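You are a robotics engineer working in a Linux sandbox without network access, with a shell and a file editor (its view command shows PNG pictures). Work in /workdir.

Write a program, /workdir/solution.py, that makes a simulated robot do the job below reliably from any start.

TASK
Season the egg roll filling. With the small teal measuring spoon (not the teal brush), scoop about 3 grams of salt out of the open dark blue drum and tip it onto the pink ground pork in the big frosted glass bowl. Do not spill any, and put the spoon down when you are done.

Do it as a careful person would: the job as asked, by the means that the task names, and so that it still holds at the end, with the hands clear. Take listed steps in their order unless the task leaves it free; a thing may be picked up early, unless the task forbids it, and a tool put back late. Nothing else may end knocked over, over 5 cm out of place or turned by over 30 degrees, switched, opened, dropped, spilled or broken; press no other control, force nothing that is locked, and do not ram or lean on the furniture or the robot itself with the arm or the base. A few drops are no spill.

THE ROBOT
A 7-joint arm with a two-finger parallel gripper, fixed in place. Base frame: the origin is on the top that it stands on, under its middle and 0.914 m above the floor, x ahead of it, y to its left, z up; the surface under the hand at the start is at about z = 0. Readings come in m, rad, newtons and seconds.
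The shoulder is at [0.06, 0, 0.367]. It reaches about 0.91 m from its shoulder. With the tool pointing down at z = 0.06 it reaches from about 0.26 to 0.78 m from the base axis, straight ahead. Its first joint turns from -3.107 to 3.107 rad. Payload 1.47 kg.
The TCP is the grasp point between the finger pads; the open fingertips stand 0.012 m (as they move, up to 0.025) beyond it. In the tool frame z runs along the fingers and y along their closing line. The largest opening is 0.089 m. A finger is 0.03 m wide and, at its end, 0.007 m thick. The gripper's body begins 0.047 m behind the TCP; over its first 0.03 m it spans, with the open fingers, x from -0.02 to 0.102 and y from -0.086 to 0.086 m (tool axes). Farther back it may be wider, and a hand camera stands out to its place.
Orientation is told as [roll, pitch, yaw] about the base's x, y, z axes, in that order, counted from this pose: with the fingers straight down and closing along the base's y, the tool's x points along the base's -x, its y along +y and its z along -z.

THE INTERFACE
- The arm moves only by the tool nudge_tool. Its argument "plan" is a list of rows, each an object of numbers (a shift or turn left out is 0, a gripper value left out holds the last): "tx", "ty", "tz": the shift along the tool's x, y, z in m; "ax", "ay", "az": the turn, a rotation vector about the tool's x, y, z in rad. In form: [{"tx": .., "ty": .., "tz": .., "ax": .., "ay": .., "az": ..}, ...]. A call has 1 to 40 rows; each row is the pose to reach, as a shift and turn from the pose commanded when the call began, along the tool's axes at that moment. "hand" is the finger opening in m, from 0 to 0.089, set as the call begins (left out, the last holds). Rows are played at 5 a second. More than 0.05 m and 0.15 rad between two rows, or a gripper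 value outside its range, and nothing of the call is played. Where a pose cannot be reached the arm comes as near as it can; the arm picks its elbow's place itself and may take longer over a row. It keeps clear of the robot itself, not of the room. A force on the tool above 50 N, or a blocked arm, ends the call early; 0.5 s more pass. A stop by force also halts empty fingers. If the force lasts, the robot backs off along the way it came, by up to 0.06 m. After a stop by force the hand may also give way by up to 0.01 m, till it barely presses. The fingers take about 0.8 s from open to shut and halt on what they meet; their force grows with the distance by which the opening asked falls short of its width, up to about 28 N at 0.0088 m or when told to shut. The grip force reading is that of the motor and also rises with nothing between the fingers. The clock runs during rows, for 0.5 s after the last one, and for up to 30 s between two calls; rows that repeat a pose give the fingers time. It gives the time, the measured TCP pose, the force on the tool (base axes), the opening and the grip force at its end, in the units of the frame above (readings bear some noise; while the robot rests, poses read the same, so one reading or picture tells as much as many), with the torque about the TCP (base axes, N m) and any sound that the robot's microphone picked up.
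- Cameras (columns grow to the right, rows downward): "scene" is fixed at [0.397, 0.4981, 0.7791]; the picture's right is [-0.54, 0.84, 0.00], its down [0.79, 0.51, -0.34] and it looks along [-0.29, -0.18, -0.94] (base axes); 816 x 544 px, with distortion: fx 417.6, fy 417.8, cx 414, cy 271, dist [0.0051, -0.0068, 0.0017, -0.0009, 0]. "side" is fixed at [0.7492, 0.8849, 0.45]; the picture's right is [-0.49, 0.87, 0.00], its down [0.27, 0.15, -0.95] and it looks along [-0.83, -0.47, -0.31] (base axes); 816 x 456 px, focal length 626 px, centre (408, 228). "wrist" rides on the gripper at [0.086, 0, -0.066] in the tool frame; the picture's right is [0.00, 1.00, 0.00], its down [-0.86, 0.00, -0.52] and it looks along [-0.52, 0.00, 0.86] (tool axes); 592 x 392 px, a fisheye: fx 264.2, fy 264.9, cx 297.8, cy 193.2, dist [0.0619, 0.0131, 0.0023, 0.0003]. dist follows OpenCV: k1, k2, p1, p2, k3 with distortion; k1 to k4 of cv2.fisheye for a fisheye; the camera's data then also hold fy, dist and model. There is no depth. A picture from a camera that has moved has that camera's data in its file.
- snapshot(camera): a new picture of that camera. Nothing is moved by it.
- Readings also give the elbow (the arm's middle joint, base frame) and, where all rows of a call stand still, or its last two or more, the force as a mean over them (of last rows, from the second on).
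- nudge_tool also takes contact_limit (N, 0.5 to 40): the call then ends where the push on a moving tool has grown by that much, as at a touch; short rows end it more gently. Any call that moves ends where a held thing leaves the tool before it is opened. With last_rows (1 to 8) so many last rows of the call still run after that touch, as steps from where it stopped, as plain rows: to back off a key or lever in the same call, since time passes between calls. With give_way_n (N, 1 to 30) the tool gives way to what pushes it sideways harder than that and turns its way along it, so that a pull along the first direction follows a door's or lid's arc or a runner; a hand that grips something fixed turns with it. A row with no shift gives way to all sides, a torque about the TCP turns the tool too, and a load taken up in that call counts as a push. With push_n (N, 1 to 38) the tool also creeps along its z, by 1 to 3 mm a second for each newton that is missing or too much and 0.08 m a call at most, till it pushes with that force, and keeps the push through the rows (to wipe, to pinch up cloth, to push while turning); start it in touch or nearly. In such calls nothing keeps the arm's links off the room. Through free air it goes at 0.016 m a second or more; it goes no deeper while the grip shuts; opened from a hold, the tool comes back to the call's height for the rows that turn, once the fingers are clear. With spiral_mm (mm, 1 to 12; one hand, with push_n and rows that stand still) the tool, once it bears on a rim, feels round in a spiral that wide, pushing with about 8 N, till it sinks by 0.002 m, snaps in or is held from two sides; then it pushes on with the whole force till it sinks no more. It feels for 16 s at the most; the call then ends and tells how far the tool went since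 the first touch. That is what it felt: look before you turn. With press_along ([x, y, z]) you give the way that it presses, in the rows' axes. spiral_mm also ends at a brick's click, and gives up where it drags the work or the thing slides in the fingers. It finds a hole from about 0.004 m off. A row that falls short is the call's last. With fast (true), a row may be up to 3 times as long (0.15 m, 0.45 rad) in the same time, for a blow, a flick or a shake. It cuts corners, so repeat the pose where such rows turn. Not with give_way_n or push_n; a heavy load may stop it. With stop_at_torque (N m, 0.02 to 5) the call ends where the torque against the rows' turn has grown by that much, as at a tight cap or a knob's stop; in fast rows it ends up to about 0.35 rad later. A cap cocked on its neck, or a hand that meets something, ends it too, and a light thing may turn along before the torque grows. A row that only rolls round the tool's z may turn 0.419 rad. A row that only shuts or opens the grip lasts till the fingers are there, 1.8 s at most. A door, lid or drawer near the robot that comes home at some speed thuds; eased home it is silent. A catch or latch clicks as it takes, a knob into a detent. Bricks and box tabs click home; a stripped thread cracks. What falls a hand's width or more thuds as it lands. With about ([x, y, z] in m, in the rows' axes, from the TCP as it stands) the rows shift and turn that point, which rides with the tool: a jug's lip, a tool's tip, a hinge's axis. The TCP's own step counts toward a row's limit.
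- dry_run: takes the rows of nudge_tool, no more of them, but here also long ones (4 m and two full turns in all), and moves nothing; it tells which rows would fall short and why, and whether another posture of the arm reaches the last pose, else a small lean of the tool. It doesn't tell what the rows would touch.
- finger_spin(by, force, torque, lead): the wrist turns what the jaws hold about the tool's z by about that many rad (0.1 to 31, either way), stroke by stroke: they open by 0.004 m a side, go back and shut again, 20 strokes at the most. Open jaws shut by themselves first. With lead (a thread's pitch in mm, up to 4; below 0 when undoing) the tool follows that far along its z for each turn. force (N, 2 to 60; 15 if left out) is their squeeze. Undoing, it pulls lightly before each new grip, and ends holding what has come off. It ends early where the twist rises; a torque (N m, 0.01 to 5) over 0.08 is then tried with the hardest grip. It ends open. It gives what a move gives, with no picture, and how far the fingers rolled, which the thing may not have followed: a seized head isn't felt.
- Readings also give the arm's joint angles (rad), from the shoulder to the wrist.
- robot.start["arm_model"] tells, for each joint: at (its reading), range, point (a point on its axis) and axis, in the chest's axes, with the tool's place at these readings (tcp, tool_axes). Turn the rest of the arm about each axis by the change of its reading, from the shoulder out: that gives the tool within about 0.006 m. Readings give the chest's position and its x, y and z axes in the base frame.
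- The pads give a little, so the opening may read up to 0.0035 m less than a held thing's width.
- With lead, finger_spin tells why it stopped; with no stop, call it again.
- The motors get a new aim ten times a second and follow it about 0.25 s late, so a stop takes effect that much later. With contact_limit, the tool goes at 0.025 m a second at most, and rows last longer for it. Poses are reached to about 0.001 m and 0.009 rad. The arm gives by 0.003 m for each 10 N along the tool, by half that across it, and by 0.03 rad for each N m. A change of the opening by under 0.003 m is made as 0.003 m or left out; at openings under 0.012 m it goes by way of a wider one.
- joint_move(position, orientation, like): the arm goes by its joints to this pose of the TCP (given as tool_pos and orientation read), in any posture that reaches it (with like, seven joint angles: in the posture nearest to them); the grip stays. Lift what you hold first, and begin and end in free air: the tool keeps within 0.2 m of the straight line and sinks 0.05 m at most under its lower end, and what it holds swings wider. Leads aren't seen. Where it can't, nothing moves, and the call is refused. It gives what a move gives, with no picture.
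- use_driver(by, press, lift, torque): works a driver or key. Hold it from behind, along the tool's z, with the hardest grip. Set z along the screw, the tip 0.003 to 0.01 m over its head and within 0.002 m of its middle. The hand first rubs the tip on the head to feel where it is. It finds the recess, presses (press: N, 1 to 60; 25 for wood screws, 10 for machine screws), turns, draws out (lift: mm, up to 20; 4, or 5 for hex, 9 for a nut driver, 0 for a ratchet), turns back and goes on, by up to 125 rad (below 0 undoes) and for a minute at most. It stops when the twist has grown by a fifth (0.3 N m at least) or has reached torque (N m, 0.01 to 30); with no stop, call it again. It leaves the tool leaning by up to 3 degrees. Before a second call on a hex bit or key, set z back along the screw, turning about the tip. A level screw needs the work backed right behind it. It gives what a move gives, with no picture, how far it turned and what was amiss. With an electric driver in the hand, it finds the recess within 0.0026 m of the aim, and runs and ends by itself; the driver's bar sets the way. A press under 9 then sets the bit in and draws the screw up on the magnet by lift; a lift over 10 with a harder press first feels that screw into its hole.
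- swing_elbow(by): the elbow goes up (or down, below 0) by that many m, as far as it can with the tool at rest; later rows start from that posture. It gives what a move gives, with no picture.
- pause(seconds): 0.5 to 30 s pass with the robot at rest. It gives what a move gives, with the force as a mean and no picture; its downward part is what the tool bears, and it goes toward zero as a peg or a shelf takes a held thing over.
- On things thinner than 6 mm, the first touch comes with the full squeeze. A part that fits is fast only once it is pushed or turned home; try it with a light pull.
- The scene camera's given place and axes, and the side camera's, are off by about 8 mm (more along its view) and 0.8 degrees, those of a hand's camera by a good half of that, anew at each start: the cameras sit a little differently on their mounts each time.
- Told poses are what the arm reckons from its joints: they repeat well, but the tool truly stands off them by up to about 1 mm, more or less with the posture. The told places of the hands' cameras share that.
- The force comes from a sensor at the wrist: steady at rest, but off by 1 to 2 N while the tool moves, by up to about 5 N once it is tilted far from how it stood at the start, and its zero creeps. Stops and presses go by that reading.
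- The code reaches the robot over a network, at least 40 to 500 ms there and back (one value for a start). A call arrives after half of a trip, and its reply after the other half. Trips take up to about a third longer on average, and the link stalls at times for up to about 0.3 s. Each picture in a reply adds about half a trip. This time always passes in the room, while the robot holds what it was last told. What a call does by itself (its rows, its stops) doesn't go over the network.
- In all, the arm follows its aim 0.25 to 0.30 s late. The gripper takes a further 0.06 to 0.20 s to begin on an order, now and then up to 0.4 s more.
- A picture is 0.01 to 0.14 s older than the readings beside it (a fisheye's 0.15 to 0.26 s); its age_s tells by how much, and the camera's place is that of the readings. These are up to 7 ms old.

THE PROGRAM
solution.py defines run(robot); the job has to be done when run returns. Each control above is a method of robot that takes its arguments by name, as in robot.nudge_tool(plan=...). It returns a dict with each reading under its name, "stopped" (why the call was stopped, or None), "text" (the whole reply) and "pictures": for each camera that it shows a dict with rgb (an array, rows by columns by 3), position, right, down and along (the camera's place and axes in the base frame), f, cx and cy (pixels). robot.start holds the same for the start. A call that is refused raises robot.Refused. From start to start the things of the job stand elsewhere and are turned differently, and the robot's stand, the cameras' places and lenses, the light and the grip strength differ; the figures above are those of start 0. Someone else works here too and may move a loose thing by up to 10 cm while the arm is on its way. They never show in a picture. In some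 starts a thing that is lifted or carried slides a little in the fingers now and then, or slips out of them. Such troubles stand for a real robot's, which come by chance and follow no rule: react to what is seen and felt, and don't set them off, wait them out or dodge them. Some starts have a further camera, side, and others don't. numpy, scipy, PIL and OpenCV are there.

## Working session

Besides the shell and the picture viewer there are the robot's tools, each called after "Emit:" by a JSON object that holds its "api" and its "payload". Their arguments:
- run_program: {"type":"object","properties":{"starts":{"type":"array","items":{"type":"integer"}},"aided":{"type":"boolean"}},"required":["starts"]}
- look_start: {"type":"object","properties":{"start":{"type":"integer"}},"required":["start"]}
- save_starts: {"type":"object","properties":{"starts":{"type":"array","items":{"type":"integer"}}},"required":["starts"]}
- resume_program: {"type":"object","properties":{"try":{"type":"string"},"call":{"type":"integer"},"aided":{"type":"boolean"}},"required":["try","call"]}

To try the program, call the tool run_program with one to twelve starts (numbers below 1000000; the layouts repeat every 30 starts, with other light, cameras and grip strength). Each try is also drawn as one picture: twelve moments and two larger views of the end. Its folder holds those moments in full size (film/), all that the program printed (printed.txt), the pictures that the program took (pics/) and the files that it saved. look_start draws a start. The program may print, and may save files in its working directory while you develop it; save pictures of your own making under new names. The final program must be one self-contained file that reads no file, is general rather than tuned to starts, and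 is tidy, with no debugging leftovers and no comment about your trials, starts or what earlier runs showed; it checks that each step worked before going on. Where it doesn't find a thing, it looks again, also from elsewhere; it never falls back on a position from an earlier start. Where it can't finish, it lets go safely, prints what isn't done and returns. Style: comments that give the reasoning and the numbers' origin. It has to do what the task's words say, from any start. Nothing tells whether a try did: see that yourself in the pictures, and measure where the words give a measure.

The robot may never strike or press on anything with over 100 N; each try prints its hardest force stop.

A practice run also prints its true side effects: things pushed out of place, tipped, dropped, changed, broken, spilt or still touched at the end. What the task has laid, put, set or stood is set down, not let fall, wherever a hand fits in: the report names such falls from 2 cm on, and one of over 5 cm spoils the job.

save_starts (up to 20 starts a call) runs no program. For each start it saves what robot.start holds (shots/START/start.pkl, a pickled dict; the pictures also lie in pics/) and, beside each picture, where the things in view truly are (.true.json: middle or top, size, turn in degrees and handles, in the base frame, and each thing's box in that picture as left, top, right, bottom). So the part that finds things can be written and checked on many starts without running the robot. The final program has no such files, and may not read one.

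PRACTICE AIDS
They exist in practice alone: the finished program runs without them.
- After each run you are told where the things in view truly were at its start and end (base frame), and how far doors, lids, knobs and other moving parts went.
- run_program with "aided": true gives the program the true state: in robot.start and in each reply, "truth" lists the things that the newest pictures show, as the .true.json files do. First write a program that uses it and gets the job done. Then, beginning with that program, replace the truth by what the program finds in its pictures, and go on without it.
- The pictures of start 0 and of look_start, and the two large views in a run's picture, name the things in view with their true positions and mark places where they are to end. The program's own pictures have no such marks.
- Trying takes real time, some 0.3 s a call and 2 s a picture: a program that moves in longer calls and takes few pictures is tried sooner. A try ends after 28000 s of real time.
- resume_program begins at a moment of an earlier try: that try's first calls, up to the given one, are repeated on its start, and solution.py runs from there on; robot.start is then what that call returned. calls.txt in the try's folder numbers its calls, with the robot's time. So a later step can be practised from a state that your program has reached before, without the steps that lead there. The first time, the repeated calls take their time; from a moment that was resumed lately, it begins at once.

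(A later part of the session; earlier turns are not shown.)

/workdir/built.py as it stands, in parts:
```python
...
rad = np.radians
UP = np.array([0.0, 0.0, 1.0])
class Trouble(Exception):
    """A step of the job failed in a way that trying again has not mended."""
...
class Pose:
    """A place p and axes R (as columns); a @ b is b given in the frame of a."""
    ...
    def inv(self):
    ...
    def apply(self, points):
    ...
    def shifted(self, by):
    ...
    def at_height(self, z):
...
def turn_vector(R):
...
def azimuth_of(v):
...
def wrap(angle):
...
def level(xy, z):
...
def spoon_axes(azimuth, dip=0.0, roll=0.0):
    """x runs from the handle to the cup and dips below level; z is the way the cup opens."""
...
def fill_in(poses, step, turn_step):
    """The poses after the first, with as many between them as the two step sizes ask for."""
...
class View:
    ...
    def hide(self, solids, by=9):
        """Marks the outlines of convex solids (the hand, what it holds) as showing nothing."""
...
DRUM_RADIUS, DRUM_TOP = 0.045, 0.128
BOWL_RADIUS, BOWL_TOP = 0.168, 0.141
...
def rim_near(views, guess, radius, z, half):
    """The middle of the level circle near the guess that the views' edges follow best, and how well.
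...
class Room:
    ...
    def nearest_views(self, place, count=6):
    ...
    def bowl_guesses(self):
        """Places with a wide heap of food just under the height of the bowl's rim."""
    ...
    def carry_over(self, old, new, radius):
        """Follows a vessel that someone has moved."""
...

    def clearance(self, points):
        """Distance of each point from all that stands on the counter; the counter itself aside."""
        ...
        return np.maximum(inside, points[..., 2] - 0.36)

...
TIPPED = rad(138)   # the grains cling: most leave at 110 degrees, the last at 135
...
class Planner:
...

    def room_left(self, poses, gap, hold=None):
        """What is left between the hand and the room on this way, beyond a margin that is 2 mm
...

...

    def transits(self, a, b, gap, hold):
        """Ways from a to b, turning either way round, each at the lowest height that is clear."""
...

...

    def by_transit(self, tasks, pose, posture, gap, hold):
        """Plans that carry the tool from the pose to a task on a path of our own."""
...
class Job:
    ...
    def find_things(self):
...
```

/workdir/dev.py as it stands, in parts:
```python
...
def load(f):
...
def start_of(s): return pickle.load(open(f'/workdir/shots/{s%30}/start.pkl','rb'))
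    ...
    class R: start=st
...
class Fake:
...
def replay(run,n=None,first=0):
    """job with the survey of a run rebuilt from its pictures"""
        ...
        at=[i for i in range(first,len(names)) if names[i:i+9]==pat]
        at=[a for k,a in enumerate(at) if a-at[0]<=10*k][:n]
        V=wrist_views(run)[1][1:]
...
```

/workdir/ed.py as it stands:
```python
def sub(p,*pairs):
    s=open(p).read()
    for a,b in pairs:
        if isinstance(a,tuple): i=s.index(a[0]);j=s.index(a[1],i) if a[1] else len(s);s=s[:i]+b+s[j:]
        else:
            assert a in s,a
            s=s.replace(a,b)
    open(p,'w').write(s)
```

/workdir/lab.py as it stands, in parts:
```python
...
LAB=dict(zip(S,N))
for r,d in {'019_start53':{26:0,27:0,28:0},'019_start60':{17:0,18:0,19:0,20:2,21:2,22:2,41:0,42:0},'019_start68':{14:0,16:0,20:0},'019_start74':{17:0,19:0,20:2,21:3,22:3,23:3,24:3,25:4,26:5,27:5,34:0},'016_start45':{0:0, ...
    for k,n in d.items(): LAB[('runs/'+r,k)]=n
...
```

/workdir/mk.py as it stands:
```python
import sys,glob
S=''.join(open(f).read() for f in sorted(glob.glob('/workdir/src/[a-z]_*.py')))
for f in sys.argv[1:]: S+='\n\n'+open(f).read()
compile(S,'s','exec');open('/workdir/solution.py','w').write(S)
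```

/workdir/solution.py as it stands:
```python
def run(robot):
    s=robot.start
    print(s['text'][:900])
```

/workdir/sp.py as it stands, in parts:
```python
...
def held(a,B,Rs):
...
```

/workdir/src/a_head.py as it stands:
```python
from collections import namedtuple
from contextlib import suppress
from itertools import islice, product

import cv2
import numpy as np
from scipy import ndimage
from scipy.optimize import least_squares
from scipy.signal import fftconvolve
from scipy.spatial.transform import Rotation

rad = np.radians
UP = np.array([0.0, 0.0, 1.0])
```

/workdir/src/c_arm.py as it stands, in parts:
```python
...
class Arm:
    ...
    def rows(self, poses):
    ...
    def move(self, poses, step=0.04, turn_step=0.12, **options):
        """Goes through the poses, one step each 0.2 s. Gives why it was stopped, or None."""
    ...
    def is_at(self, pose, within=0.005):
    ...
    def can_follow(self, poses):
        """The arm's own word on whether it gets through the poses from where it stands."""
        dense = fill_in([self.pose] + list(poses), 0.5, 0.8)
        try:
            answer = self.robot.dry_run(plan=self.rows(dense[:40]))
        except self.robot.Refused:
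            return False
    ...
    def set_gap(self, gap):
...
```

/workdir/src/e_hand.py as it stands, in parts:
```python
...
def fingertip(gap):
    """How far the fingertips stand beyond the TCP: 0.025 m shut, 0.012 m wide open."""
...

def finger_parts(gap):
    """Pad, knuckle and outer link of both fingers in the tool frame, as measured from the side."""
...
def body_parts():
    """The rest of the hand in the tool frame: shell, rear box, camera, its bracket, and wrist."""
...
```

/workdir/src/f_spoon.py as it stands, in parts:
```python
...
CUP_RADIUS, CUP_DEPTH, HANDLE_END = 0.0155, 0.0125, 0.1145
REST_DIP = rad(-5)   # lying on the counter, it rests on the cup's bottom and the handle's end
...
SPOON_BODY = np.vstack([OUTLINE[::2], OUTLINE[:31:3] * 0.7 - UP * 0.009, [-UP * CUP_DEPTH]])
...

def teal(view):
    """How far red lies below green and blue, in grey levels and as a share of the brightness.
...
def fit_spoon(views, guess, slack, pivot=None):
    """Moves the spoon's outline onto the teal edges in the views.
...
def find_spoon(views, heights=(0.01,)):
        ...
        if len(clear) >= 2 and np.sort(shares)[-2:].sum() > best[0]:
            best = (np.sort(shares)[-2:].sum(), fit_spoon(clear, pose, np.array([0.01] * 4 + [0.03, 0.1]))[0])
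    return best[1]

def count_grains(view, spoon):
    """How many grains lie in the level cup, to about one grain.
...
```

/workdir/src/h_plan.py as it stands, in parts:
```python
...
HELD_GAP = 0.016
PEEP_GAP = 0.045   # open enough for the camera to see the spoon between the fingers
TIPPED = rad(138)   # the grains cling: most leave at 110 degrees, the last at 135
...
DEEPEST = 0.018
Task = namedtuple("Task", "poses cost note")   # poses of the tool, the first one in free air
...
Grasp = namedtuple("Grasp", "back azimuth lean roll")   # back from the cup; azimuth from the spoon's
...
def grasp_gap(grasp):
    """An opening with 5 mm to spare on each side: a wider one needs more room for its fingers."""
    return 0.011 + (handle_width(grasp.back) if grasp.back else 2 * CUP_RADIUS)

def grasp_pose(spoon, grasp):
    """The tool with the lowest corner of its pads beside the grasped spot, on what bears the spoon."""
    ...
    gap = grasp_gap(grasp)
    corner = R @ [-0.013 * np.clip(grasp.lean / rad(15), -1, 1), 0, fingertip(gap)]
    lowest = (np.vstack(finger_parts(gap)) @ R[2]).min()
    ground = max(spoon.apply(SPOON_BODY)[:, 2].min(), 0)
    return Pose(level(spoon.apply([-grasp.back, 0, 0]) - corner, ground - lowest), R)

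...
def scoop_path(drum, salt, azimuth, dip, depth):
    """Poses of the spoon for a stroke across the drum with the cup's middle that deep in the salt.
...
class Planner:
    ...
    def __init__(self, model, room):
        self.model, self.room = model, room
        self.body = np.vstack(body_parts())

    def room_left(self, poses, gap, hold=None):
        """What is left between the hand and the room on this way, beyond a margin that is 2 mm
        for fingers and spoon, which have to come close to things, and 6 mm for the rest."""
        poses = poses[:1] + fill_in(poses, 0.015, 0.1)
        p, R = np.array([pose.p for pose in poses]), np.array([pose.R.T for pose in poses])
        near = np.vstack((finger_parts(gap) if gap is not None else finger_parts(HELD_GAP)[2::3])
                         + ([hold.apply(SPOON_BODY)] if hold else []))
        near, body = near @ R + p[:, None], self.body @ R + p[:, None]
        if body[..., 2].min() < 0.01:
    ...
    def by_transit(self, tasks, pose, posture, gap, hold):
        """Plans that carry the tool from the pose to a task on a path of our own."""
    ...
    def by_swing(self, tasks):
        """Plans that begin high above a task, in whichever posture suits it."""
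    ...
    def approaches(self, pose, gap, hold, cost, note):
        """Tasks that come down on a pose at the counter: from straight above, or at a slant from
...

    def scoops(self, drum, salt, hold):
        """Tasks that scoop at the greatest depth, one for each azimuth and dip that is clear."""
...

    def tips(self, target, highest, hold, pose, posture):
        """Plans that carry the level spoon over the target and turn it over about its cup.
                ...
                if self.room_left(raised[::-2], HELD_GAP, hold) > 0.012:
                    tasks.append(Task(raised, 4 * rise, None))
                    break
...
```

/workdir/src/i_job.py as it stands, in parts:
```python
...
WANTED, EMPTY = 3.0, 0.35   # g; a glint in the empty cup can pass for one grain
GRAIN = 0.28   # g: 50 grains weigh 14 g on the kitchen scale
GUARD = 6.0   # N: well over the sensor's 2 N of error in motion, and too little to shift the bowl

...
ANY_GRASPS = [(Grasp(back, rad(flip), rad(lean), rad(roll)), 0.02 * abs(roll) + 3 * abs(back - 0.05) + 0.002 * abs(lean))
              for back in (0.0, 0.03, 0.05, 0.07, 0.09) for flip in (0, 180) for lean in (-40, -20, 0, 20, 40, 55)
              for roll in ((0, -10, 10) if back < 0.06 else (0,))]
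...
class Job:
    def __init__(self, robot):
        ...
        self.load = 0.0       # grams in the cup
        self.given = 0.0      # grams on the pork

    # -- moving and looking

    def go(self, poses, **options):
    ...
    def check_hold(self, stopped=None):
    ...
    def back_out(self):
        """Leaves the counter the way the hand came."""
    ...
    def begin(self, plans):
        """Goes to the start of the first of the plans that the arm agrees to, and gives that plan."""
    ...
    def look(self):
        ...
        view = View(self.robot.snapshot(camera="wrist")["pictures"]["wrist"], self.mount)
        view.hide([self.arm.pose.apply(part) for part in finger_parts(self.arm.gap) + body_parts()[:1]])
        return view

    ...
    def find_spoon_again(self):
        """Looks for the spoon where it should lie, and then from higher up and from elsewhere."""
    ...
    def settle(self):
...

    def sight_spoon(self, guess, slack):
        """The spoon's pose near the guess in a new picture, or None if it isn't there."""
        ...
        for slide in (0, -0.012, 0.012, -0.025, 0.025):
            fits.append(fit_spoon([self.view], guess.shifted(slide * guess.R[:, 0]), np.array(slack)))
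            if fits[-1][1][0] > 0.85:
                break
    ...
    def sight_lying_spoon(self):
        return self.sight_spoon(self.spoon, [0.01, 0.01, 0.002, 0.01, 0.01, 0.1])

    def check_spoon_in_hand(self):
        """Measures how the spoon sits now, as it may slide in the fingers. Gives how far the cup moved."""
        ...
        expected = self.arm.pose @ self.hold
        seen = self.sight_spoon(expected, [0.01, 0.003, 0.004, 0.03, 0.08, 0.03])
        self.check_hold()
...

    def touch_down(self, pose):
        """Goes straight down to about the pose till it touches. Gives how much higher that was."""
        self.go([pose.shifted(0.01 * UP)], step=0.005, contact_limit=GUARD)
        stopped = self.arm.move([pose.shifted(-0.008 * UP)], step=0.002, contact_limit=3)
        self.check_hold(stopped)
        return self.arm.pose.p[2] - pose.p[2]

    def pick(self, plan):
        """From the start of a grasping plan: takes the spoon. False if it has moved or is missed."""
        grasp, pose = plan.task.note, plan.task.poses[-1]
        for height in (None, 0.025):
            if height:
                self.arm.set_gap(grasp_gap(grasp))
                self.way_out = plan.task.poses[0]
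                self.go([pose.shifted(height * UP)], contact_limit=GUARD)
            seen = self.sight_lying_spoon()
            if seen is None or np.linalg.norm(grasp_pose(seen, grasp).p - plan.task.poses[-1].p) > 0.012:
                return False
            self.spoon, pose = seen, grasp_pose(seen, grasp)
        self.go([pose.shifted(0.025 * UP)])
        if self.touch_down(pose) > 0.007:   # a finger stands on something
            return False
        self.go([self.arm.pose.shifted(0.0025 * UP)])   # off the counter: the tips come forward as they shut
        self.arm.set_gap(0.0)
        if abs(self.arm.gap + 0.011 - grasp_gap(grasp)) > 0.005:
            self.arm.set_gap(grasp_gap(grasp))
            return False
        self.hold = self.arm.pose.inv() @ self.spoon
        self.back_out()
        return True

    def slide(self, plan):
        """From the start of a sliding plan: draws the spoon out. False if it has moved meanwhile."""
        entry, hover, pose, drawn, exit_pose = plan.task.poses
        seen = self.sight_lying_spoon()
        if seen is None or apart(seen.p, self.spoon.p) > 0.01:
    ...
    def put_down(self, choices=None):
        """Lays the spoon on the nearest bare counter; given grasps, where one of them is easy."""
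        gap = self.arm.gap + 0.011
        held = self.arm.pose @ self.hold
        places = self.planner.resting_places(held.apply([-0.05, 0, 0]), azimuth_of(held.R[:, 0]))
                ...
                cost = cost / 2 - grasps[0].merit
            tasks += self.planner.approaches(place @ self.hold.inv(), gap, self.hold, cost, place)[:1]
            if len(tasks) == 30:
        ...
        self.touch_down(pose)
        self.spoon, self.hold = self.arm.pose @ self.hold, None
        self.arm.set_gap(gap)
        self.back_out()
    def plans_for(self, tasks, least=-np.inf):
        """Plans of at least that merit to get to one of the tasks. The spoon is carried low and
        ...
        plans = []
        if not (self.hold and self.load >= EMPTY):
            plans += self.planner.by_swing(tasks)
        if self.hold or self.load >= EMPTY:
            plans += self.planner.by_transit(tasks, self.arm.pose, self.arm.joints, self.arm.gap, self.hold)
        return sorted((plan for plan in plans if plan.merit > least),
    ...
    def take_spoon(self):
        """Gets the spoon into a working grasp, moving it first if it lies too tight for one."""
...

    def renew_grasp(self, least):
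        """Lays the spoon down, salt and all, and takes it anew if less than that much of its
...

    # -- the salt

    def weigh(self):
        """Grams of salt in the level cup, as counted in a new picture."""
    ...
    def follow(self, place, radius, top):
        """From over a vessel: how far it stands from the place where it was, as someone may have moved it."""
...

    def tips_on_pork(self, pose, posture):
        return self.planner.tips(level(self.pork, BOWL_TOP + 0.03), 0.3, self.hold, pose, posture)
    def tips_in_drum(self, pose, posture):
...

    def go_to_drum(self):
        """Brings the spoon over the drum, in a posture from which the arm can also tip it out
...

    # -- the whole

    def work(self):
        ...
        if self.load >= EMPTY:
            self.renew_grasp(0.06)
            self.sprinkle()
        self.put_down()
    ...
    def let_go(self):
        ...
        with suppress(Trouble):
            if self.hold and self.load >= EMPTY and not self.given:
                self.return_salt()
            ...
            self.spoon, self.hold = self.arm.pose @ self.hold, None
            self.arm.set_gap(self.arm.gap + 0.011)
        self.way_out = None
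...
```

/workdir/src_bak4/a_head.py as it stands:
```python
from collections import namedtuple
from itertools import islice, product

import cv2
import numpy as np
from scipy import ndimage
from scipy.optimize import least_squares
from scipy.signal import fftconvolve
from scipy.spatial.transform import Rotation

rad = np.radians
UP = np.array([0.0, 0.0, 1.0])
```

```bash
cd /workdir && python - <<'E'
from ed import sub
sub('src/c_arm.py',
(('''        dense = fill_in([self.pose] + list(poses), 0.5, 0.8)''','''        try:
            answer'''),
'''        ways = (fill_in([self.pose] + list(poses), 0.04 * coarse, 0.13 * coarse) for coarse in (1, 2, 3, 5, 12))
        dense = next((way for way in ways if len(way) <= 40), None)
        if dense is None:
            return False
'''),
('self.rows(dense[:40]))\n        except','self.rows(dense))\n        except'))
sub('src/e_hand.py',
('''def finger_parts(gap):''','''def pad_corner(gap, lean=1.0):
    """The spot of the pads, in the tool frame, that comes lowest when the hand leans that much."""
    return np.array([-0.013 * np.clip(lean / rad(15), -1, 1), 0, fingertip(gap)])


def finger_parts(gap):'''))
sub('src/h_plan.py',
('''    corner = R @ [-0.013 * np.clip(grasp.lean / rad(15), -1, 1), 0, fingertip(gap)]
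''','''    corner = R @ pad_corner(gap, grasp.lean)
'''),
('''    ground = max(spoon.apply(SPOON_BODY)[:, 2].min(), 0)
''','''    ground = spoon.apply(SPOON_BODY)[:, 2].min()
'''),
('''    def scoops(self''','''    def resting_tilt(self, hold):
        """How the held spoon comes down, as seen from its lying pose. Where it has turned in the
        fingers, one end has to touch first, or the hand would meet the counter before it."""
        lying = Pose(CUP_DEPTH * UP, spoon_axes(0, REST_DIP))
        for tilt in rad([0, 5, -5, 10, -10]):
            spoon = Pose(np.zeros(3), spoon_axes(0, REST_DIP + tilt))
            spoon = spoon.at_height(-spoon.apply(SPOON_BODY)[:, 2].min())
            if (spoon @ hold.inv()).apply(self.body)[:, 2].min() > 0.011:
                break
        return lying.inv() @ spoon

    def scoops(self'''))
sub('src/f_spoon.py',
('''            best = (np.sort(shares)[-2:].sum(), fit_spoon(clear, pose, np.array([0.01] * 4 + [0.03, 0.1]))[0])
''','''            slack = np.array([0.01, 0.01, 0.01, 0.01, 0.03, 0.1])
            if pose.p[2] < CUP_DEPTH + 0.01:   # on the counter, whose height is known better than it is seen
                pose, slack = Pose(level(pose.p, CUP_DEPTH), spoon_axes(azimuth_of(pose.R[:, 0]), REST_DIP)), LYING
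            best = (np.sort(shares)[-2:].sum(), fit_spoon(clear, pose, slack)[0])
'''),
('''def teal(view):''','''# How far the spoon may be off a guess, along and about its own axes (m, rad).
LYING = np.array([0.01, 0.01, 0.0003, 0.003, 0.003, 0.1])
HELD = np.array([0.01, 0.002, 0.0002, 0.03, 0.05, 0.03])   # it can only slide along its handle and droop


def teal(view):'''))
sub('src/i_job.py',
('''        self.given = 0.0      # grams on the pork
''','''        self.given = 0.0      # grams on the pork
        self.depth = 0.003    # of the next stroke; shallow at first, as salt is easier added than taken off
'''),
('for lean in (-40, -20, 0, 20, 40, 55)','for lean in (-35, -20, 0, 20, 40, 55)'),
('''        view.hide([self.arm.pose.apply(part) for part in finger_parts(self.arm.gap) + body_parts()[:1]])
''','''        fingers = [] if self.hold else finger_parts(self.arm.gap)   # a held handle shows between them
        view.hide([self.arm.pose.apply(part) for part in fingers + body_parts()[:1]])
'''),
('def sight_spoon(self, guess, slack):','def sight_spoon(self, guess, slack, pivot=None):'),
('np.array(slack)))\n            if fits[-1][1][0] > 0.85:','slack, pivot))\n            if fits[-1][1][0] > 0.8:'),
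(('''        return self.sight_spoon(self.spoon, [0.01''','''    def check_spoon_in_hand'''),
'''        return self.sight_spoon(self.spoon, LYING)

'''),
('''self.sight_spoon(expected, [0.01, 0.003, 0.004, 0.03, 0.08, 0.03])''','''self.sight_spoon(expected, HELD, self.arm.pose.apply(pad_corner(HELD_GAP)))'''),
(('''    def touch_down(self''','''    def slide(self'''),
'''    def touch_down(self, pose):
        """Goes straight down to about the pose till it touches. Gives how much higher that was."""
        self.go([pose.shifted(0.01 * UP)], step=0.005, contact_limit=GUARD)
        stopped = self.arm.move([pose.shifted(-0.008 * UP)], step=0.002, contact_limit=3)
        self.check_hold(stopped)
        return self.arm.pose.p[2] + OVERRUN - pose.p[2]

    def pick(self, plan):
        """From the start of a grasping plan: takes the spoon. False if it has moved or is missed."""
        grasp, pose = plan.task.note, plan.task.poses[-1]
        for close_up in (False, True):
            if close_up:
                self.arm.set_gap(grasp_gap(grasp))
                self.way_out = plan.task.poses[0]
                self.go([pose.shifted(0.025 * UP)], contact_limit=GUARD)
                if grasp.lean < rad(-25):   # the camera is under the hand and sees the spoon edge on
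                    break
            seen = self.sight_lying_spoon()
            if seen is None or np.linalg.norm(grasp_pose(seen, grasp).p - plan.task.poses[-1].p) > 0.012:
                return False
            self.spoon, pose = seen, grasp_pose(seen, grasp)
        self.go([pose.shifted(0.025 * UP)])
        higher = self.touch_down(pose)
        if higher > 0.009:   # a finger stands on something
            return False
        self.go([pose.shifted((higher + 0.0007) * UP)])   # just off the counter: the tips advance as they shut
        self.arm.set_gap(0.0)
        if abs(self.arm.gap + SPARE_GAP - grasp_gap(grasp)) > 0.005:
            self.arm.set_gap(grasp_gap(grasp))
            return False
        self.hold = self.arm.pose.inv() @ self.spoon.shifted(higher * UP)
        self.back_out()
        return True

'''),
('''        gap = self.arm.gap + 0.011
''','''        gap, tilt = self.arm.gap + SPARE_GAP, self.planner.resting_tilt(self.hold)
'''),
('self.planner.approaches(place @ self.hold.inv(), gap','self.planner.approaches(place @ tilt @ self.hold.inv(), gap'),
('''        self.spoon, self.hold = self.arm.pose @ self.hold, None
        self.arm.set_gap(gap)''','''        self.spoon, self.hold = plan.task.note, None
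        self.arm.set_gap(gap)'''),
('self.arm.set_gap(self.arm.gap + 0.011)','self.arm.set_gap(self.arm.gap + SPARE_GAP)'),
('''GUARD = 6.0''','''OVERRUN = 0.0018   # m: how far the arm gives and runs on after a touch, before it stands
GUARD = 6.0'''),
('''        if not (self.hold and self.load >= EMPTY):
            plans += self.planner.by_swing(tasks)
        if self.hold or self.load >= EMPTY:
''','''        if not (self.hold and self.load >= EMPTY):
            plans += self.planner.by_swing(tasks)
        if self.hold:
'''),
(('''    def renew_grasp(self''','''    # -- the salt'''),
'''    def renew_grasp(self):
        """Lays the spoon down and takes it anew if it has slid far in the fingers. Gives whether it did.

        The handle tapers towards the cup, so each slide brings the cup nearer, by up to 15 mm, and
        from 25 mm on the spoon is hardly held. A spoon may also drop as it is lifted, which would
        spill what is in it, so the salt goes back into the drum first."""
        if -self.hold.inv().apply(pad_corner(HELD_GAP))[0] > 0.042:
            return False
        self.return_salt()
        self.put_down(self.choices)
        self.find_spoon_again()
        self.take_spoon()
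        return True

'''),
(('''    def go_to_drum(self''','''    # -- the whole'''),
'''    def tipping_allowed(self, scoops):
        """Those of the plans to scoop after which the arm can also tip the cup out, both on the
        pork and back into the drum; first the ones that let it do so low over the pork."""
        high = []
        for plan in scoops[:24]:
            end = plan.task.poses[-1], plan.end
            if (tips := self.tips_on_pork(*end)) and self.tips_in_drum(*end):
                if tips[0].task.note <= LOW_TIP:
                    yield plan
                else:
                    high.append(plan)
        yield from high

    def go_to_drum(self):
        """Brings the spoon over the drum. Gives the azimuth and dip of the strokes.

        Only the arm knows where its elbow will meet its own stand. So before there is salt in the
        cup it is asked about the tipping, and another side of the drum is tried if it objects."""
        spurned = []
        for _ in range(6):
            tasks = [task for task in self.planner.scoops(self.drum, self.salt, self.hold)
                     if all(abs(wrap(task.note[0] - azimuth)) > rad(40) for azimuth in spurned)]
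            plan = self.begin(self.tipping_allowed(self.plans_for(tasks)))
            if plan is None:
                break
            planned = self.hold
            shift = self.follow(self.drum, DRUM_RADIUS, DRUM_TOP)
            self.room.carry_over(self.drum, self.drum + shift, DRUM_RADIUS)
            self.drum = self.drum + shift
            if np.linalg.norm(shift) > 0.008:
                self.settle()
            elif np.linalg.norm(self.hold.p - planned.p) < 0.02:
                low = [tip for tip in self.tips_on_pork(self.arm.pose, self.arm.joints) if tip.task.note <= LOW_TIP]
                if len(spurned) == 2 or any(self.arm.can_follow(tip.lead + tip.task.poses) for tip in low[:6]):
                    return plan.task.note
                spurned.append(plan.task.note[0])
        raise Trouble("found no way to scoop")

    def turn_over(self, plan):
        """From the start of a tipping plan: turns the cup over and back. Gives whether it is empty."""
        poses = plan.task.poses
        for shake in (0.0, 0.006, 0.012):
            stopped = self.arm.move(poses[1:] + [poses[-1].shifted(z * shake * UP) for z in (1, 0, 1, 0, 0)],
                                    step=0.018, turn_step=0.13)
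            self.check_hold(stopped)
            reached = np.argmin([np.linalg.norm(turn_vector(pose.R.T @ self.arm.pose.R)) for pose in poses])
            self.go(poses[:max(reached, 1)][::-1], step=0.025, turn_step=0.13)
            if self.weigh() < EMPTY:
                return True
            if reached < len(poses) - 1:
                break
        return False

    def empty_cup(self, tips, check=None):
        """Tips the salt out by one of the plans that tips makes; if some stays, by another."""
        failed = 0
        for _ in range(5):
            plan = self.begin(tips(self.arm.pose, self.arm.joints)[2 * failed:])
            if plan is None:
                break
            if (check is None or check(plan)) and self.arm.can_follow(plan.task.poses):
                if self.turn_over(plan):
                    return
                failed += 1
        raise Trouble("found no way to tip the salt out")

    def return_salt(self):
        if self.load >= EMPTY:
            self.empty_cup(self.tips_in_drum)

    def measure_out(self):
        """Strokes through the salt, each time a little deeper, till the cup holds the amount.

        What is in the cup stays there in a stroke. Once the cup bites, 1 mm more adds about 1 g."""
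        stroke, slack, idle = None, 0.33, 0
        for _ in range(40):
            if self.load >= WANTED + slack:
                stroke, slack = None, min(slack + 0.06, 0.55)
                self.depth -= 0.0005 * (self.load - WANTED)
                self.return_salt()
            if self.renew_grasp() or stroke is None:
                stroke = self.go_to_drum()
            if self.load > WANTED - slack:
                return
            before, self.load = self.load, WANTED   # it counts as full till it is weighed
            self.go([spoon @ self.hold.inv() for spoon in scoop_path(self.drum, self.salt, *stroke, self.depth)],
                    step=0.005, turn_step=0.08, contact_limit=2 * GUARD)
            missing = WANTED - self.weigh()
            print(f"stroke {self.depth:.4f} {self.load:.2f}", end="; ")
            if missing > 0:
                idle = idle + 1 if self.load < before + GRAIN else 0
                self.depth = min(self.depth + max(0.0006 * (missing - 0.4), 0.0002) + 0.0003 * idle, DEEPEST)
        raise Trouble("could not measure out the salt")

    def sprinkle(self):
        """Carries the level spoon over the pork and empties it there."""
        looked = False

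        def over_pork(plan):
            nonlocal looked
            if not looked:
                looked = True
                shift = self.follow(self.bowl, BOWL_RADIUS, BOWL_TOP)
                print("bowl", (self.arm.pose @ self.hold).p.round(3), round(GRAIN * count_grains(self.view, self.arm.pose @ self.hold), 2), end="; ")
                if np.linalg.norm(shift) > 0.012:
                    self.room.carry_over(self.bowl, self.bowl + shift, BOWL_RADIUS)
                    self.bowl, self.pork = self.bowl + shift, self.pork + shift
                    self.settle()
                    return False
            if not self.arm.is_at(plan.task.poses[0]):
                return False
            self.given = self.given or self.load
            return True

        self.empty_cup(self.tips_on_pork, over_pork)

'''),
('''            self.renew_grasp(0.06)
''',''),
('''            if self.hold and self.load >= EMPTY and not self.given:''','''            if self.hold and not self.given:'''),
('''OVERRUN =''','''LOW_TIP = 0.035   # m that a tipping may be raised and still count as low
OVERRUN ='''),
)
sub('src/h_plan.py',
('tasks.append(Task(raised, 4 * rise, None))','tasks.append(Task(raised, 5 * rise, rise))'),
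('''    return 0.011 + (handle''','''    return SPARE_GAP + (handle'''),
('''PEEP_GAP =''','''SPARE_GAP = 0.011   # 5 mm on each side of the spoon: a wider opening needs more room for its fingers
PEEP_GAP ='''),
('''    """An opening with 5 mm to spare on each side: a wider one needs more room for its fingers."""
''',''))
E
cat > tr.py <<'E'
def trace(cls,name):
    f=getattr(cls,name)
    def g(self,*a,**k):
        try: r=f(self,*a,**k)
        except Trouble as e:
            if not isinstance(e,Lost): print(f"{self.arm.reading['t']:.0f} {name}!",end='; ')
            raise
        x=r
        if isinstance(r,Plan):
            n=r.task.note
            x=f"{r.merit:.2f} {'sw' if r.lead is None else 'tr'} {np.round(n.p[:2] if isinstance(n,Pose) else n,2).tolist()}".replace(', ',',')
        elif isinstance(r,(float,np.ndarray)): x=round(float(np.linalg.norm(r) if name=='follow' else r)*1000)
        if (r is False and name=='renew_grasp') or (name=='check_spoon_in_hand' and r<0.004) or (name=='follow' and x<4) or (name=='touch_down' and abs(x)<3): return r
        print(f"{self.arm.reading['t']:.0f} {name[:5]} {'' if x is None else x}",end='; ')
        return r
    setattr(cls,name,g)
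for n in ('survey','begin','pick','slide','put_down','touch_down','check_spoon_in_hand','follow','turn_over','renew_grasp'): trace(Job,n)
_run=run
class Spy:
    def __init__(s,r): s.r=r
    def __getattr__(s,n):
        f=getattr(s.r,n)
        if n not in ('nudge_tool','joint_move'): return f
        def g(**k):
            r=f(**k)
            if r['stopped'] and k.get('contact_limit')!=3 or 'short by' in r['text'] or '50 N' in r['text']:
                print(f"[{r['t']:.0f} {n} z{r['tool_pos'][2]:.3f} {str(r['stopped'])[:50]} {r['text'][r['text'].find('short by')-45:][:80] if 'short by' in r['text'] else ''}]",end=' ')
            return r
        return g
def run(robot): _run(Spy(robot))
E
python mk.py tr.py; cat > x.py <<'E'
from dev import *
for r in ('022_start94','022_start92'):
    job=replay('runs/'+r,4);P=job.planner
    hold=grasp_pose(job.spoon,Grasp(.073,0,rad(41),0)).inv()@job.spoon;job.hold=hold
    print(job.spoon.p, P.resting_tilt(hold).p)
    t=time.time();pl=P.by_swing(P.scoops(job.drum,job.salt,hold));print(time.time()-t)
    for p in pl[:6]:
        t=time.time();T=job.tips_on_pork(p.task.poses[-1],p.end);print(np.round(p.task.note,2),round(p.merit,2),[(round(x.merit,2),round(x.task.note,2)) for x in T[:5]],len(T),round(time.time()-t,1))
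E
python x.py 2>&1 | sed 's/np.float64//g'
```

```text
Traceback (most recent call last):
  File "/workdir/x.py", line 3, in <module>
    job=replay('runs/'+r,4);P=job.planner
  File "/workdir/dev.py", line 41, in replay
    job.find_things();job.salt=job.room.salt_level(job.drum);job.room.take_out(job.spoon);job.settle();return job
                                                                                          ~~~~~~~~~~^^
  File "/workdir/built.py", line 1202, in settle
    self.room.settle(self.bowl, self.drum, (self.bowl + self.drum + self.spoon.p) / 3)
                                            ~~~~~~~~~~^~~~~~~~~~~
TypeError: unsupported operand type(s) for +: 'NoneType' and 'float'
```

```bash
cd /workdir && rm v/J022_start94_0.pkl; sed -i 's/replay(.runs\/.+r,4)/replay("runs\/"+r,5 if "94" in r else 4)/' x.py; python x.py 2>&1 | sed 's/np.float64//g'; sed -n 1,60p runs/022_start94/calls.txt | awk '{printf "%s ",substr($4,1,1)}'
```

```text
Traceback (most recent call last):
  File "/workdir/x.py", line 3, in <module>
    job=replay("runs/"+r,5 if "94" in r else 4);P=job.planner
  File "/workdir/dev.py", line 41, in replay
    job.find_things();job.salt=job.room.salt_level(job.drum);job.room.take_out(job.spoon);job.settle();return job
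                                                                                          ~~~~~~~~~~^^
  File "/workdir/built.py", line 1202, in settle
    self.room.settle(self.bowl, self.drum, (self.bowl + self.drum + self.spoon.p) / 3)
                                            ~~~~~~~~~~^~~~~~~~~~~
TypeError: unsupported operand type(s) for +: 'NoneType' and 'float'
n j p s n p s n p s n j p s n p s n p s n j p s n p s n p s n j j j p s n p s n p s n n j d n p s n n p s n n n n n n d 
```

```bash
cd /workdir && cat > y.py <<'E'
from dev import *
for r in ('022_start94',):
    job=Job(Fake(start_of(94)));job.stations,job.mount=pickle.load(open('v/J022_start94_0.pkl','rb'));print(len(job.stations),[st[0].pose.p for st in job.stations])
    job.find_things();R=job.room
    for g in R.bowl_guesses(): print(g,rim_near(R.nearest_views(g),g,BOWL_RADIUS,BOWL_TOP,.062))
E
python y.py; sed -n 1,50p runs/022_start94/calls.txt | awk '{printf "%s:%s ",$2,substr($4,1,1)}'
```

```text
3 [array([0.2257, 0.5154, 0.4772]), array([0.4922, 0.2183, 0.4774]), array([0.2948, 0.3402, 0.4773])]
[-0.1149  0.76    0.    ] (array([-0.0954,  0.8065,  0.    ]), np.float64(0.21634535127719884))
[0.4001 0.44   0.    ] (array([0.4526, 0.5015, 0.    ]), np.float64(0.28630118996713105))
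[0.0651 0.115  0.    ] (array([0.0036, 0.0835, 0.    ]), np.float64(0.10729985712811621))
[-0.0399  0.69    0.    ] (array([-0.0594,  0.687 ,  0.    ]), np.float64(0.15152541612457832))
[0.1001 0.02   0.    ] (array([ 0.1616, -0.0415,  0.    ]), np.float64(0.07947685424629865))
1.3:n 5.2:j 6.5:p 6.9:s 8.3:n 9.7:p 10.1:s 11.6:n 12.9:p 13.4:s 17.7:n 20.4:j 21.8:p 22.1:s 23.6:n 25.0:p 25.4:s 27.6:n 29.0:p 29.3:s 37.6:n 40.4:j 41.7:p 42.0:s 43.7:n 45.1:p 45.4:s 47.1:n 48.5:p 48.9:s 61.3:n 63.6:j 66.4:j 68.6:j 70.0:p 70.3:s 72.5:n 73.9:p 74.3:s 75.7:n 77.0:p 77.4:s 98.8:n 100.3:n 101.9:j 102.3:d 104.6:n 106.0:p 106.3:s 108.8:n 
```

```bash
cd /workdir && rm v/J022_start94_0.pkl; sed -i 's/a-at\[0\]<=10\*k/a-at[0]<=13*k/' dev.py; python x.py 2>&1 | sed 's/np.float64//g'
```

```text
[0.273  0.3041 0.0125] [-0.  0. -0.]
0.29955506324768066
[2.36 0.96] 0.38 [((0.33), (0.01)), ((0.13), (0.01)), ((0.03), (0.07)), ((-0.02), (0.07)), ((-0.05), (0.09))] 12 3.1
[2.09 0.96] 0.38 [((0.04), (0.07)), ((-0.05), (0.08)), ((-0.06), (0.09)), ((-0.08), (0.09)), ((-0.09), (0.09))] 9 3.3
[4.97 0.96] 0.38 [((0.04), (0.07)), ((0.03), (0.07)), ((0.0), (0.07)), ((-0.06), (0.09)), ((-0.07), (0.09))] 16 3.2
[4.71 0.96] 0.38 [((0.02), (0.07)), ((0.02), (0.07)), ((0.0), (0.07)), ((-0.0), (0.08)), ((-0.01), (0.08))] 15 3.5
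[2.36 0.96] 0.38 [((0.31), (0.01)), ((0.13), (0.01)), ((0.03), (0.07)), ((-0.05), (0.09)), ((-0.07), (0.09))] 12 4.0
[5.24 0.96] 0.38 [((0.32), (0.01)), ((0.29), (0.01)), ((0.04), (0.07)), ((0.02), (0.07)), ((-0.02), (0.08))] 10 3.2
[0.0482 0.3891 0.0126] [-0.  0. -0.]
0.3254106044769287
[2.88 0.96] 0.38 [((0.04), (0.07)), ((0.0), (0.07)), ((-0.05), (0.07)), ((-0.06), (0.09)), ((-0.07), (0.09))] 13 3.0
[5.76 0.96] 0.38 [((0.04), (0.07)), ((0.03), (0.07)), ((0.02), (0.07)), ((-0.01), (0.07)), ((-0.04), (0.08))] 13 3.3
[2.62 0.96] 0.38 [((0.17), (0.01)), ((0.04), (0.07)), ((0.03), (0.07)), ((-0.01), (0.01)), ((-0.07), (0.09))] 8 3.2
[6.02 0.96] 0.38 [((0.3), (0.02)), ((0.03), (0.07)), ((0.01), (0.07)), ((0.0), (0.07)), ((-0.06), (0.09))] 10 3.4
[3.14 0.96] 0.38 [((0.33), (0.01)), ((0.03), (0.07)), ((0.02), (0.07)), ((-0.06), (0.07)), ((-0.07), (0.09))] 11 3.1
[5.5  0.96] 0.38 [((0.34), (0.01)), ((0.03), (0.07)), ((0.03), (0.07)), ((0.02), (0.07)), ((0.01), (0.07))] 12 3.2
```

```bash
cd /workdir && cat > y.py <<'E'
from dev import *
import cProfile,pstats
job=replay('runs/022_start94',5);P=job.planner
hold=grasp_pose(job.spoon,Grasp(.073,0,rad(41),0)).inv()@job.spoon;job.hold=hold
p=P.by_swing(P.scoops(job.drum,job.salt,hold))[0]
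for f in (job.tips_on_pork,job.tips_in_drum):
  pr=cProfile.Profile();pr.enable();f(p.task.poses[-1],p.end);pr.disable()
  st=pstats.Stats(pr).stats
  print({k[2]:round(v[3],2) for k,v in st.items() if k[2] in('tips','by_transit','transits','rank','room_left','clearance','fill_in','finger_parts','trace')})
t=level(job.pork,BOWL_TOP+.03)
for a in range(0,360,20):
    pose=Pose(t,spoon_axes(rad(a)+np.pi,TIPPED))@hold.inv()
    print(a,next((round(r,2) for r in np.arange(0,.13,.01) if P.room_left([pose.shifted(r*UP)],HELD_GAP,hold)>.012),None),end='; ')
print(np.degrees(azimuth_of(job.pork-job.bowl)),np.degrees(azimuth_of(job.pork)))
E
python y.py
```

```text
{'room_left': 3.52, 'rank': 0.28, 'clearance': 2.26, 'fill_in': 0.78, 'tips': 3.92, 'trace': 0.27, 'transits': 0.61, 'finger_parts': 0.36, 'by_transit': 0.89}
{'room_left': 1.32, 'rank': 0.25, 'clearance': 0.85, 'fill_in': 0.36, 'tips': 1.64, 'trace': 0.25, 'transits': 0.46, 'finger_parts': 0.14, 'by_transit': 0.71}
0 0.09; 20 0.09; 40 0.09; 60 0.0; 80 0.07; 100 0.07; 120 0.0; 140 None; 160 None; 180 None; 200 None; 220 None; 240 None; 260 None; 280 0.1; 300 0.09; 320 0.09; 340 0.09; -88.22395574664115 43.46280833265891
```

```bash
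cd /workdir && python - <<'E'
from ed import sub
sub('src/h_plan.py',
(('''    def tips(self''',None),
'''    def tips(self, target, highest, hold):
        """Tasks that turn the level spoon over about its cup, which stays above the target.

        The turn ends with the camera under the hand, as the fingers then needn't point upwards.
        The cup rises only as the camera comes down, and by then most of the grains have left."""
        tasks = []
        for azimuth, swing in product(rad(np.arange(0, 360, 40)), rad([-130, -90, -50, -15, 15, 50, 90, 130, 180])):
            ends = [Pose(target, spoon_axes(azimuth)), Pose(target, spoon_axes(azimuth + swing + np.pi, TIPPED))]
            poses, rise, early = [], 0.0, 0.0
            for spoon in ends[:1] + fill_in(ends, 1, 0.2):
                pose = spoon @ hold.inv()
                while target[2] + rise <= highest and self.room_left([pose.shifted(rise * UP)], HELD_GAP, hold) < 0.012:
                    rise += 0.01
                poses.append(pose.shifted(rise * UP))
                early = rise if spoon.R[2, 2] > np.cos(rad(118)) else early
            if target[2] + rise <= highest:
                tasks.append(Task(poses, 5 * early + 1.5 * rise, None))
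        return tasks
'''),
('''        self.body = np.vstack(body_parts())
''','''        self.body = np.vstack(body_parts())
        self.fingers = cache(lambda gap: np.vstack(finger_parts(HELD_GAP)[2::3] if gap is None else finger_parts(gap)))
'''),
(('''        near = np.vstack((finger_parts(gap)''','''        near, body = near @ R'''),
'''        near = np.vstack([self.fingers(gap), hold.apply(SPOON_BODY)]) if hold else self.fingers(gap)
'''),
('''for fingers and spoon, which have to come close to things, and 6 mm for the rest."""''',
 '''for fingers and spoon, which have to come close to things, and 6 mm for the rest.

        With no gap, the fingers' ends are left out: they go into the drum, which is solid in the map."""'''))
sub('src/a_head.py',('from itertools','from functools import cache\nfrom itertools'))
sub('src/i_job.py',
(('''    def tips_on_pork(self''','''    def turn_over(self'''),
'''    def tips_on_pork(self):
        return self.planner.tips(level(self.pork, BOWL_TOP + 0.03), 0.28, self.hold)

    def tips_in_drum(self):
        return self.planner.tips(level(self.drum, DRUM_TOP + 0.027), 0.2, self.hold)

    def tipping_allowed(self, scoops):
        """Those of the plans to scoop after which the arm has several ways to tip the cup out,
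        both on the pork and back into the drum: its posture can't be changed once there is salt."""
        tips = self.tips_on_pork(), self.tips_in_drum()
        for plan in scoops[:24]:
            if all(len(self.planner.by_transit(tasks, plan.task.poses[-1], plan.end, HELD_GAP, self.hold)) >= 3
                   for tasks in tips):
                yield plan

    def go_to_drum(self):
        """Brings the spoon over the drum. Gives the azimuth and dip of the strokes."""
        for _ in range(3):
            scoops = self.plans_for(self.planner.scoops(self.drum, self.salt, self.hold))
            plan = self.begin(self.tipping_allowed(scoops))
            if plan is None:
                break
            shift = self.follow(self.drum, DRUM_RADIUS, DRUM_TOP)
            self.room.carry_over(self.drum, self.drum + shift, DRUM_RADIUS)
            self.drum = self.drum + shift
            if np.linalg.norm(shift) < 0.008:
                return plan.task.note
            self.settle()
        raise Trouble("found no way to scoop")

'''),
('''tips(self.arm.pose, self.arm.joints)[2 * failed:]''','''self.plans_for(tips())[2 * failed:]'''),
('''LOW_TIP = 0.035   # m that a tipping may be raised and still count as low
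''',''))
E
cat > x.py <<'E'
from dev import *
for r in ('022_start94','022_start92','019_start74','019_start53'):
    job=replay('runs/'+r,5 if "94" in r else None if '53' in r else 4);P=job.planner
    hold=grasp_pose(job.spoon,Grasp(.073,0,rad(56 if '74' in r else 41),0)).inv()@job.spoon;job.hold=hold
    t=time.time();pl=P.by_swing(P.scoops(job.drum,job.salt,hold));A=job.tips_on_pork();B=job.tips_in_drum();print(r,len(A),len(B),round(time.time()-t,1))
    for p in pl[:3]:
      for tasks in (A,B):
        t=time.time();T=P.by_transit(tasks,p.task.poses[-1],p.end,HELD_GAP,hold);print(np.round(p.task.note,2),round(p.merit,2),[(round(x.merit,2),[round((q@hold).p[2]*100) for q in x.task.poses[-5:]]) for x in T[:2]],len(T),round(time.time()-t,1))
E
python x.py 2>&1 | sed 's/np.float64//g'
```

```text
022_start94 37 47 0.7
[2.36 0.96] 0.38 [((0.16), [18, 18, 18, 18, 24]), ((0.13), [20, 22, 23, 24, 24])] 5 0.7
[2.36 0.96] 0.38 [((0.31), [16, 17, 16, 16, 16]), ((0.31), [17, 16, 17, 16, 16])] 6 0.6
[2.09 0.96] 0.38 [((0.13), [20, 22, 23, 24, 24]), ((0.13), [18, 19, 22, 24, 26])] 4 0.6
[2.09 0.96] 0.38 [((0.31), [17, 16, 17, 16, 16]), ((0.31), [16, 17, 16, 16, 16])] 6 0.6
[4.97 0.96] 0.38 [((0.23), [18, 18, 18, 18, 24]), ((0.22), [18, 18, 18, 18, 24])] 12 0.5
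[4.97 0.96] 0.38 [((0.31), [16, 16, 16, 16, 16]), ((0.29), [17, 16, 16, 16, 17])] 7 0.6
022_start92 46 51 0.7
[2.88 0.96] 0.38 [((0.23), [18, 18, 19, 23, 24]), ((0.19), [18, 18, 18, 18, 24])] 8 0.6
[2.88 0.96] 0.38 [((0.32), [17, 17, 16, 16, 16]), ((0.31), [16, 16, 17, 16, 17])] 9 0.5
[5.76 0.96] 0.38 [((0.32), [18, 18, 18, 18, 18]), ((0.23), [18, 18, 18, 18, 24])] 12 0.5
[5.76 0.96] 0.38 [((0.33), [16, 16, 17, 16, 16]), ((0.31), [16, 16, 16, 16, 17])] 8 0.6
[2.62 0.96] 0.38 [((0.23), [18, 18, 19, 23, 24]), ((0.2), [18, 18, 18, 18, 24])] 8 0.7
[2.62 0.96] 0.38 [((0.32), [17, 17, 16, 16, 16]), ((0.31), [16, 16, 16, 16, 16])] 7 0.7
019_start74 33 25 0.5
Traceback (most recent call last):
  File "/workdir/x.py", line 3, in <module>
    job=replay('runs/'+r,5 if "94" in r else None if '53' in r else 4);P=job.planner
  File "/workdir/dev.py", line 41, in replay
    job.find_things();job.salt=job.room.salt_level(job.drum);job.room.take_out(job.spoon);job.settle();return job
                               ~~~~~~~~~~~~~~~~~~~^^^^^^^^^^
  File "/workdir/built.py", line 710, in salt_level
    return float(np.median(self.heights[(self.distances(drum) < 0.03) & (self.heights > 0)]))
                                         ~~~~~~~~~~~~~~^^^^^^
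  File "/workdir/built.py", line 677, in distances
    return np.linalg.norm(self.grid[..., :2] - place[:2], axis=2)
                                               ~~~~~^^^^
TypeError: 'NoneType' object is not subscriptable
```

```bash
cd /workdir && python - <<'E'
from ed import sub
sub('src/h_plan.py',
(('''                pose = spoon @ hold.inv()
                while''','''                early = rise'''),
'''                pose = spoon @ hold.inv()
                while (target[2] + rise <= highest
                       and self.room_left(poses[-1:] + [pose.shifted(rise * UP)], HELD_GAP, hold) < 0.012):
                    rise += 0.01
                poses.append(pose.shifted(rise * UP))
'''))
E
sed -i "s/,'019_start53'//; s/rad(56 if '74' in r else 41)/rad(60 if '74' in r else 45)/; s/pl\[:3\]/pl[:2]/" x.py; python x.py 2>&1 | sed 's/np.float64//g'; python mk.py tr.py
```

```text
022_start94 37 48 1.1
[2.36 0.96] 0.38 [((0.3), [18, 18, 18, 18, 19]), ((0.19), [18, 18, 21, 23, 25])] 6 0.7
[2.36 0.96] 0.38 [((0.31), [16, 16, 16, 16, 16]), ((0.3), [17, 16, 16, 16, 16])] 6 0.6
[2.09 0.96] 0.38 [((0.3), [18, 18, 18, 18, 19]), ((0.19), [18, 18, 21, 23, 25])] 6 0.7
[2.09 0.96] 0.38 [((0.31), [16, 16, 16, 16, 16]), ((0.31), [17, 16, 16, 16, 16])] 4 0.5
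022_start92 43 52 1.2
[2.88 0.96] 0.39 [((0.3), [18, 18, 18, 18, 19]), ((0.12), [18, 18, 20, 22, 23])] 3 0.6
[2.88 0.96] 0.39 [((0.32), [16, 16, 16, 16, 16]), ((0.31), [16, 16, 16, 16, 16])] 6 0.6
[2.62 0.96] 0.38 [((0.3), [18, 18, 18, 18, 19]), ((0.12), [18, 18, 20, 22, 23])] 3 0.6
[2.62 0.96] 0.38 [((0.32), [16, 16, 16, 16, 16]), ((0.3), [16, 16, 16, 16, 16])] 7 0.6
019_start74 33 20 0.9
[6.02 0.66] -0.19 [((0.34), [18, 18, 18, 18, 18]), ((0.32), [18, 18, 18, 18, 18])] 5 0.7
[6.02 0.66] -0.19 [((0.33), [16, 17, 16, 16, 16]), ((0.24), [16, 17, 16, 16, 16])] 4 0.3
```

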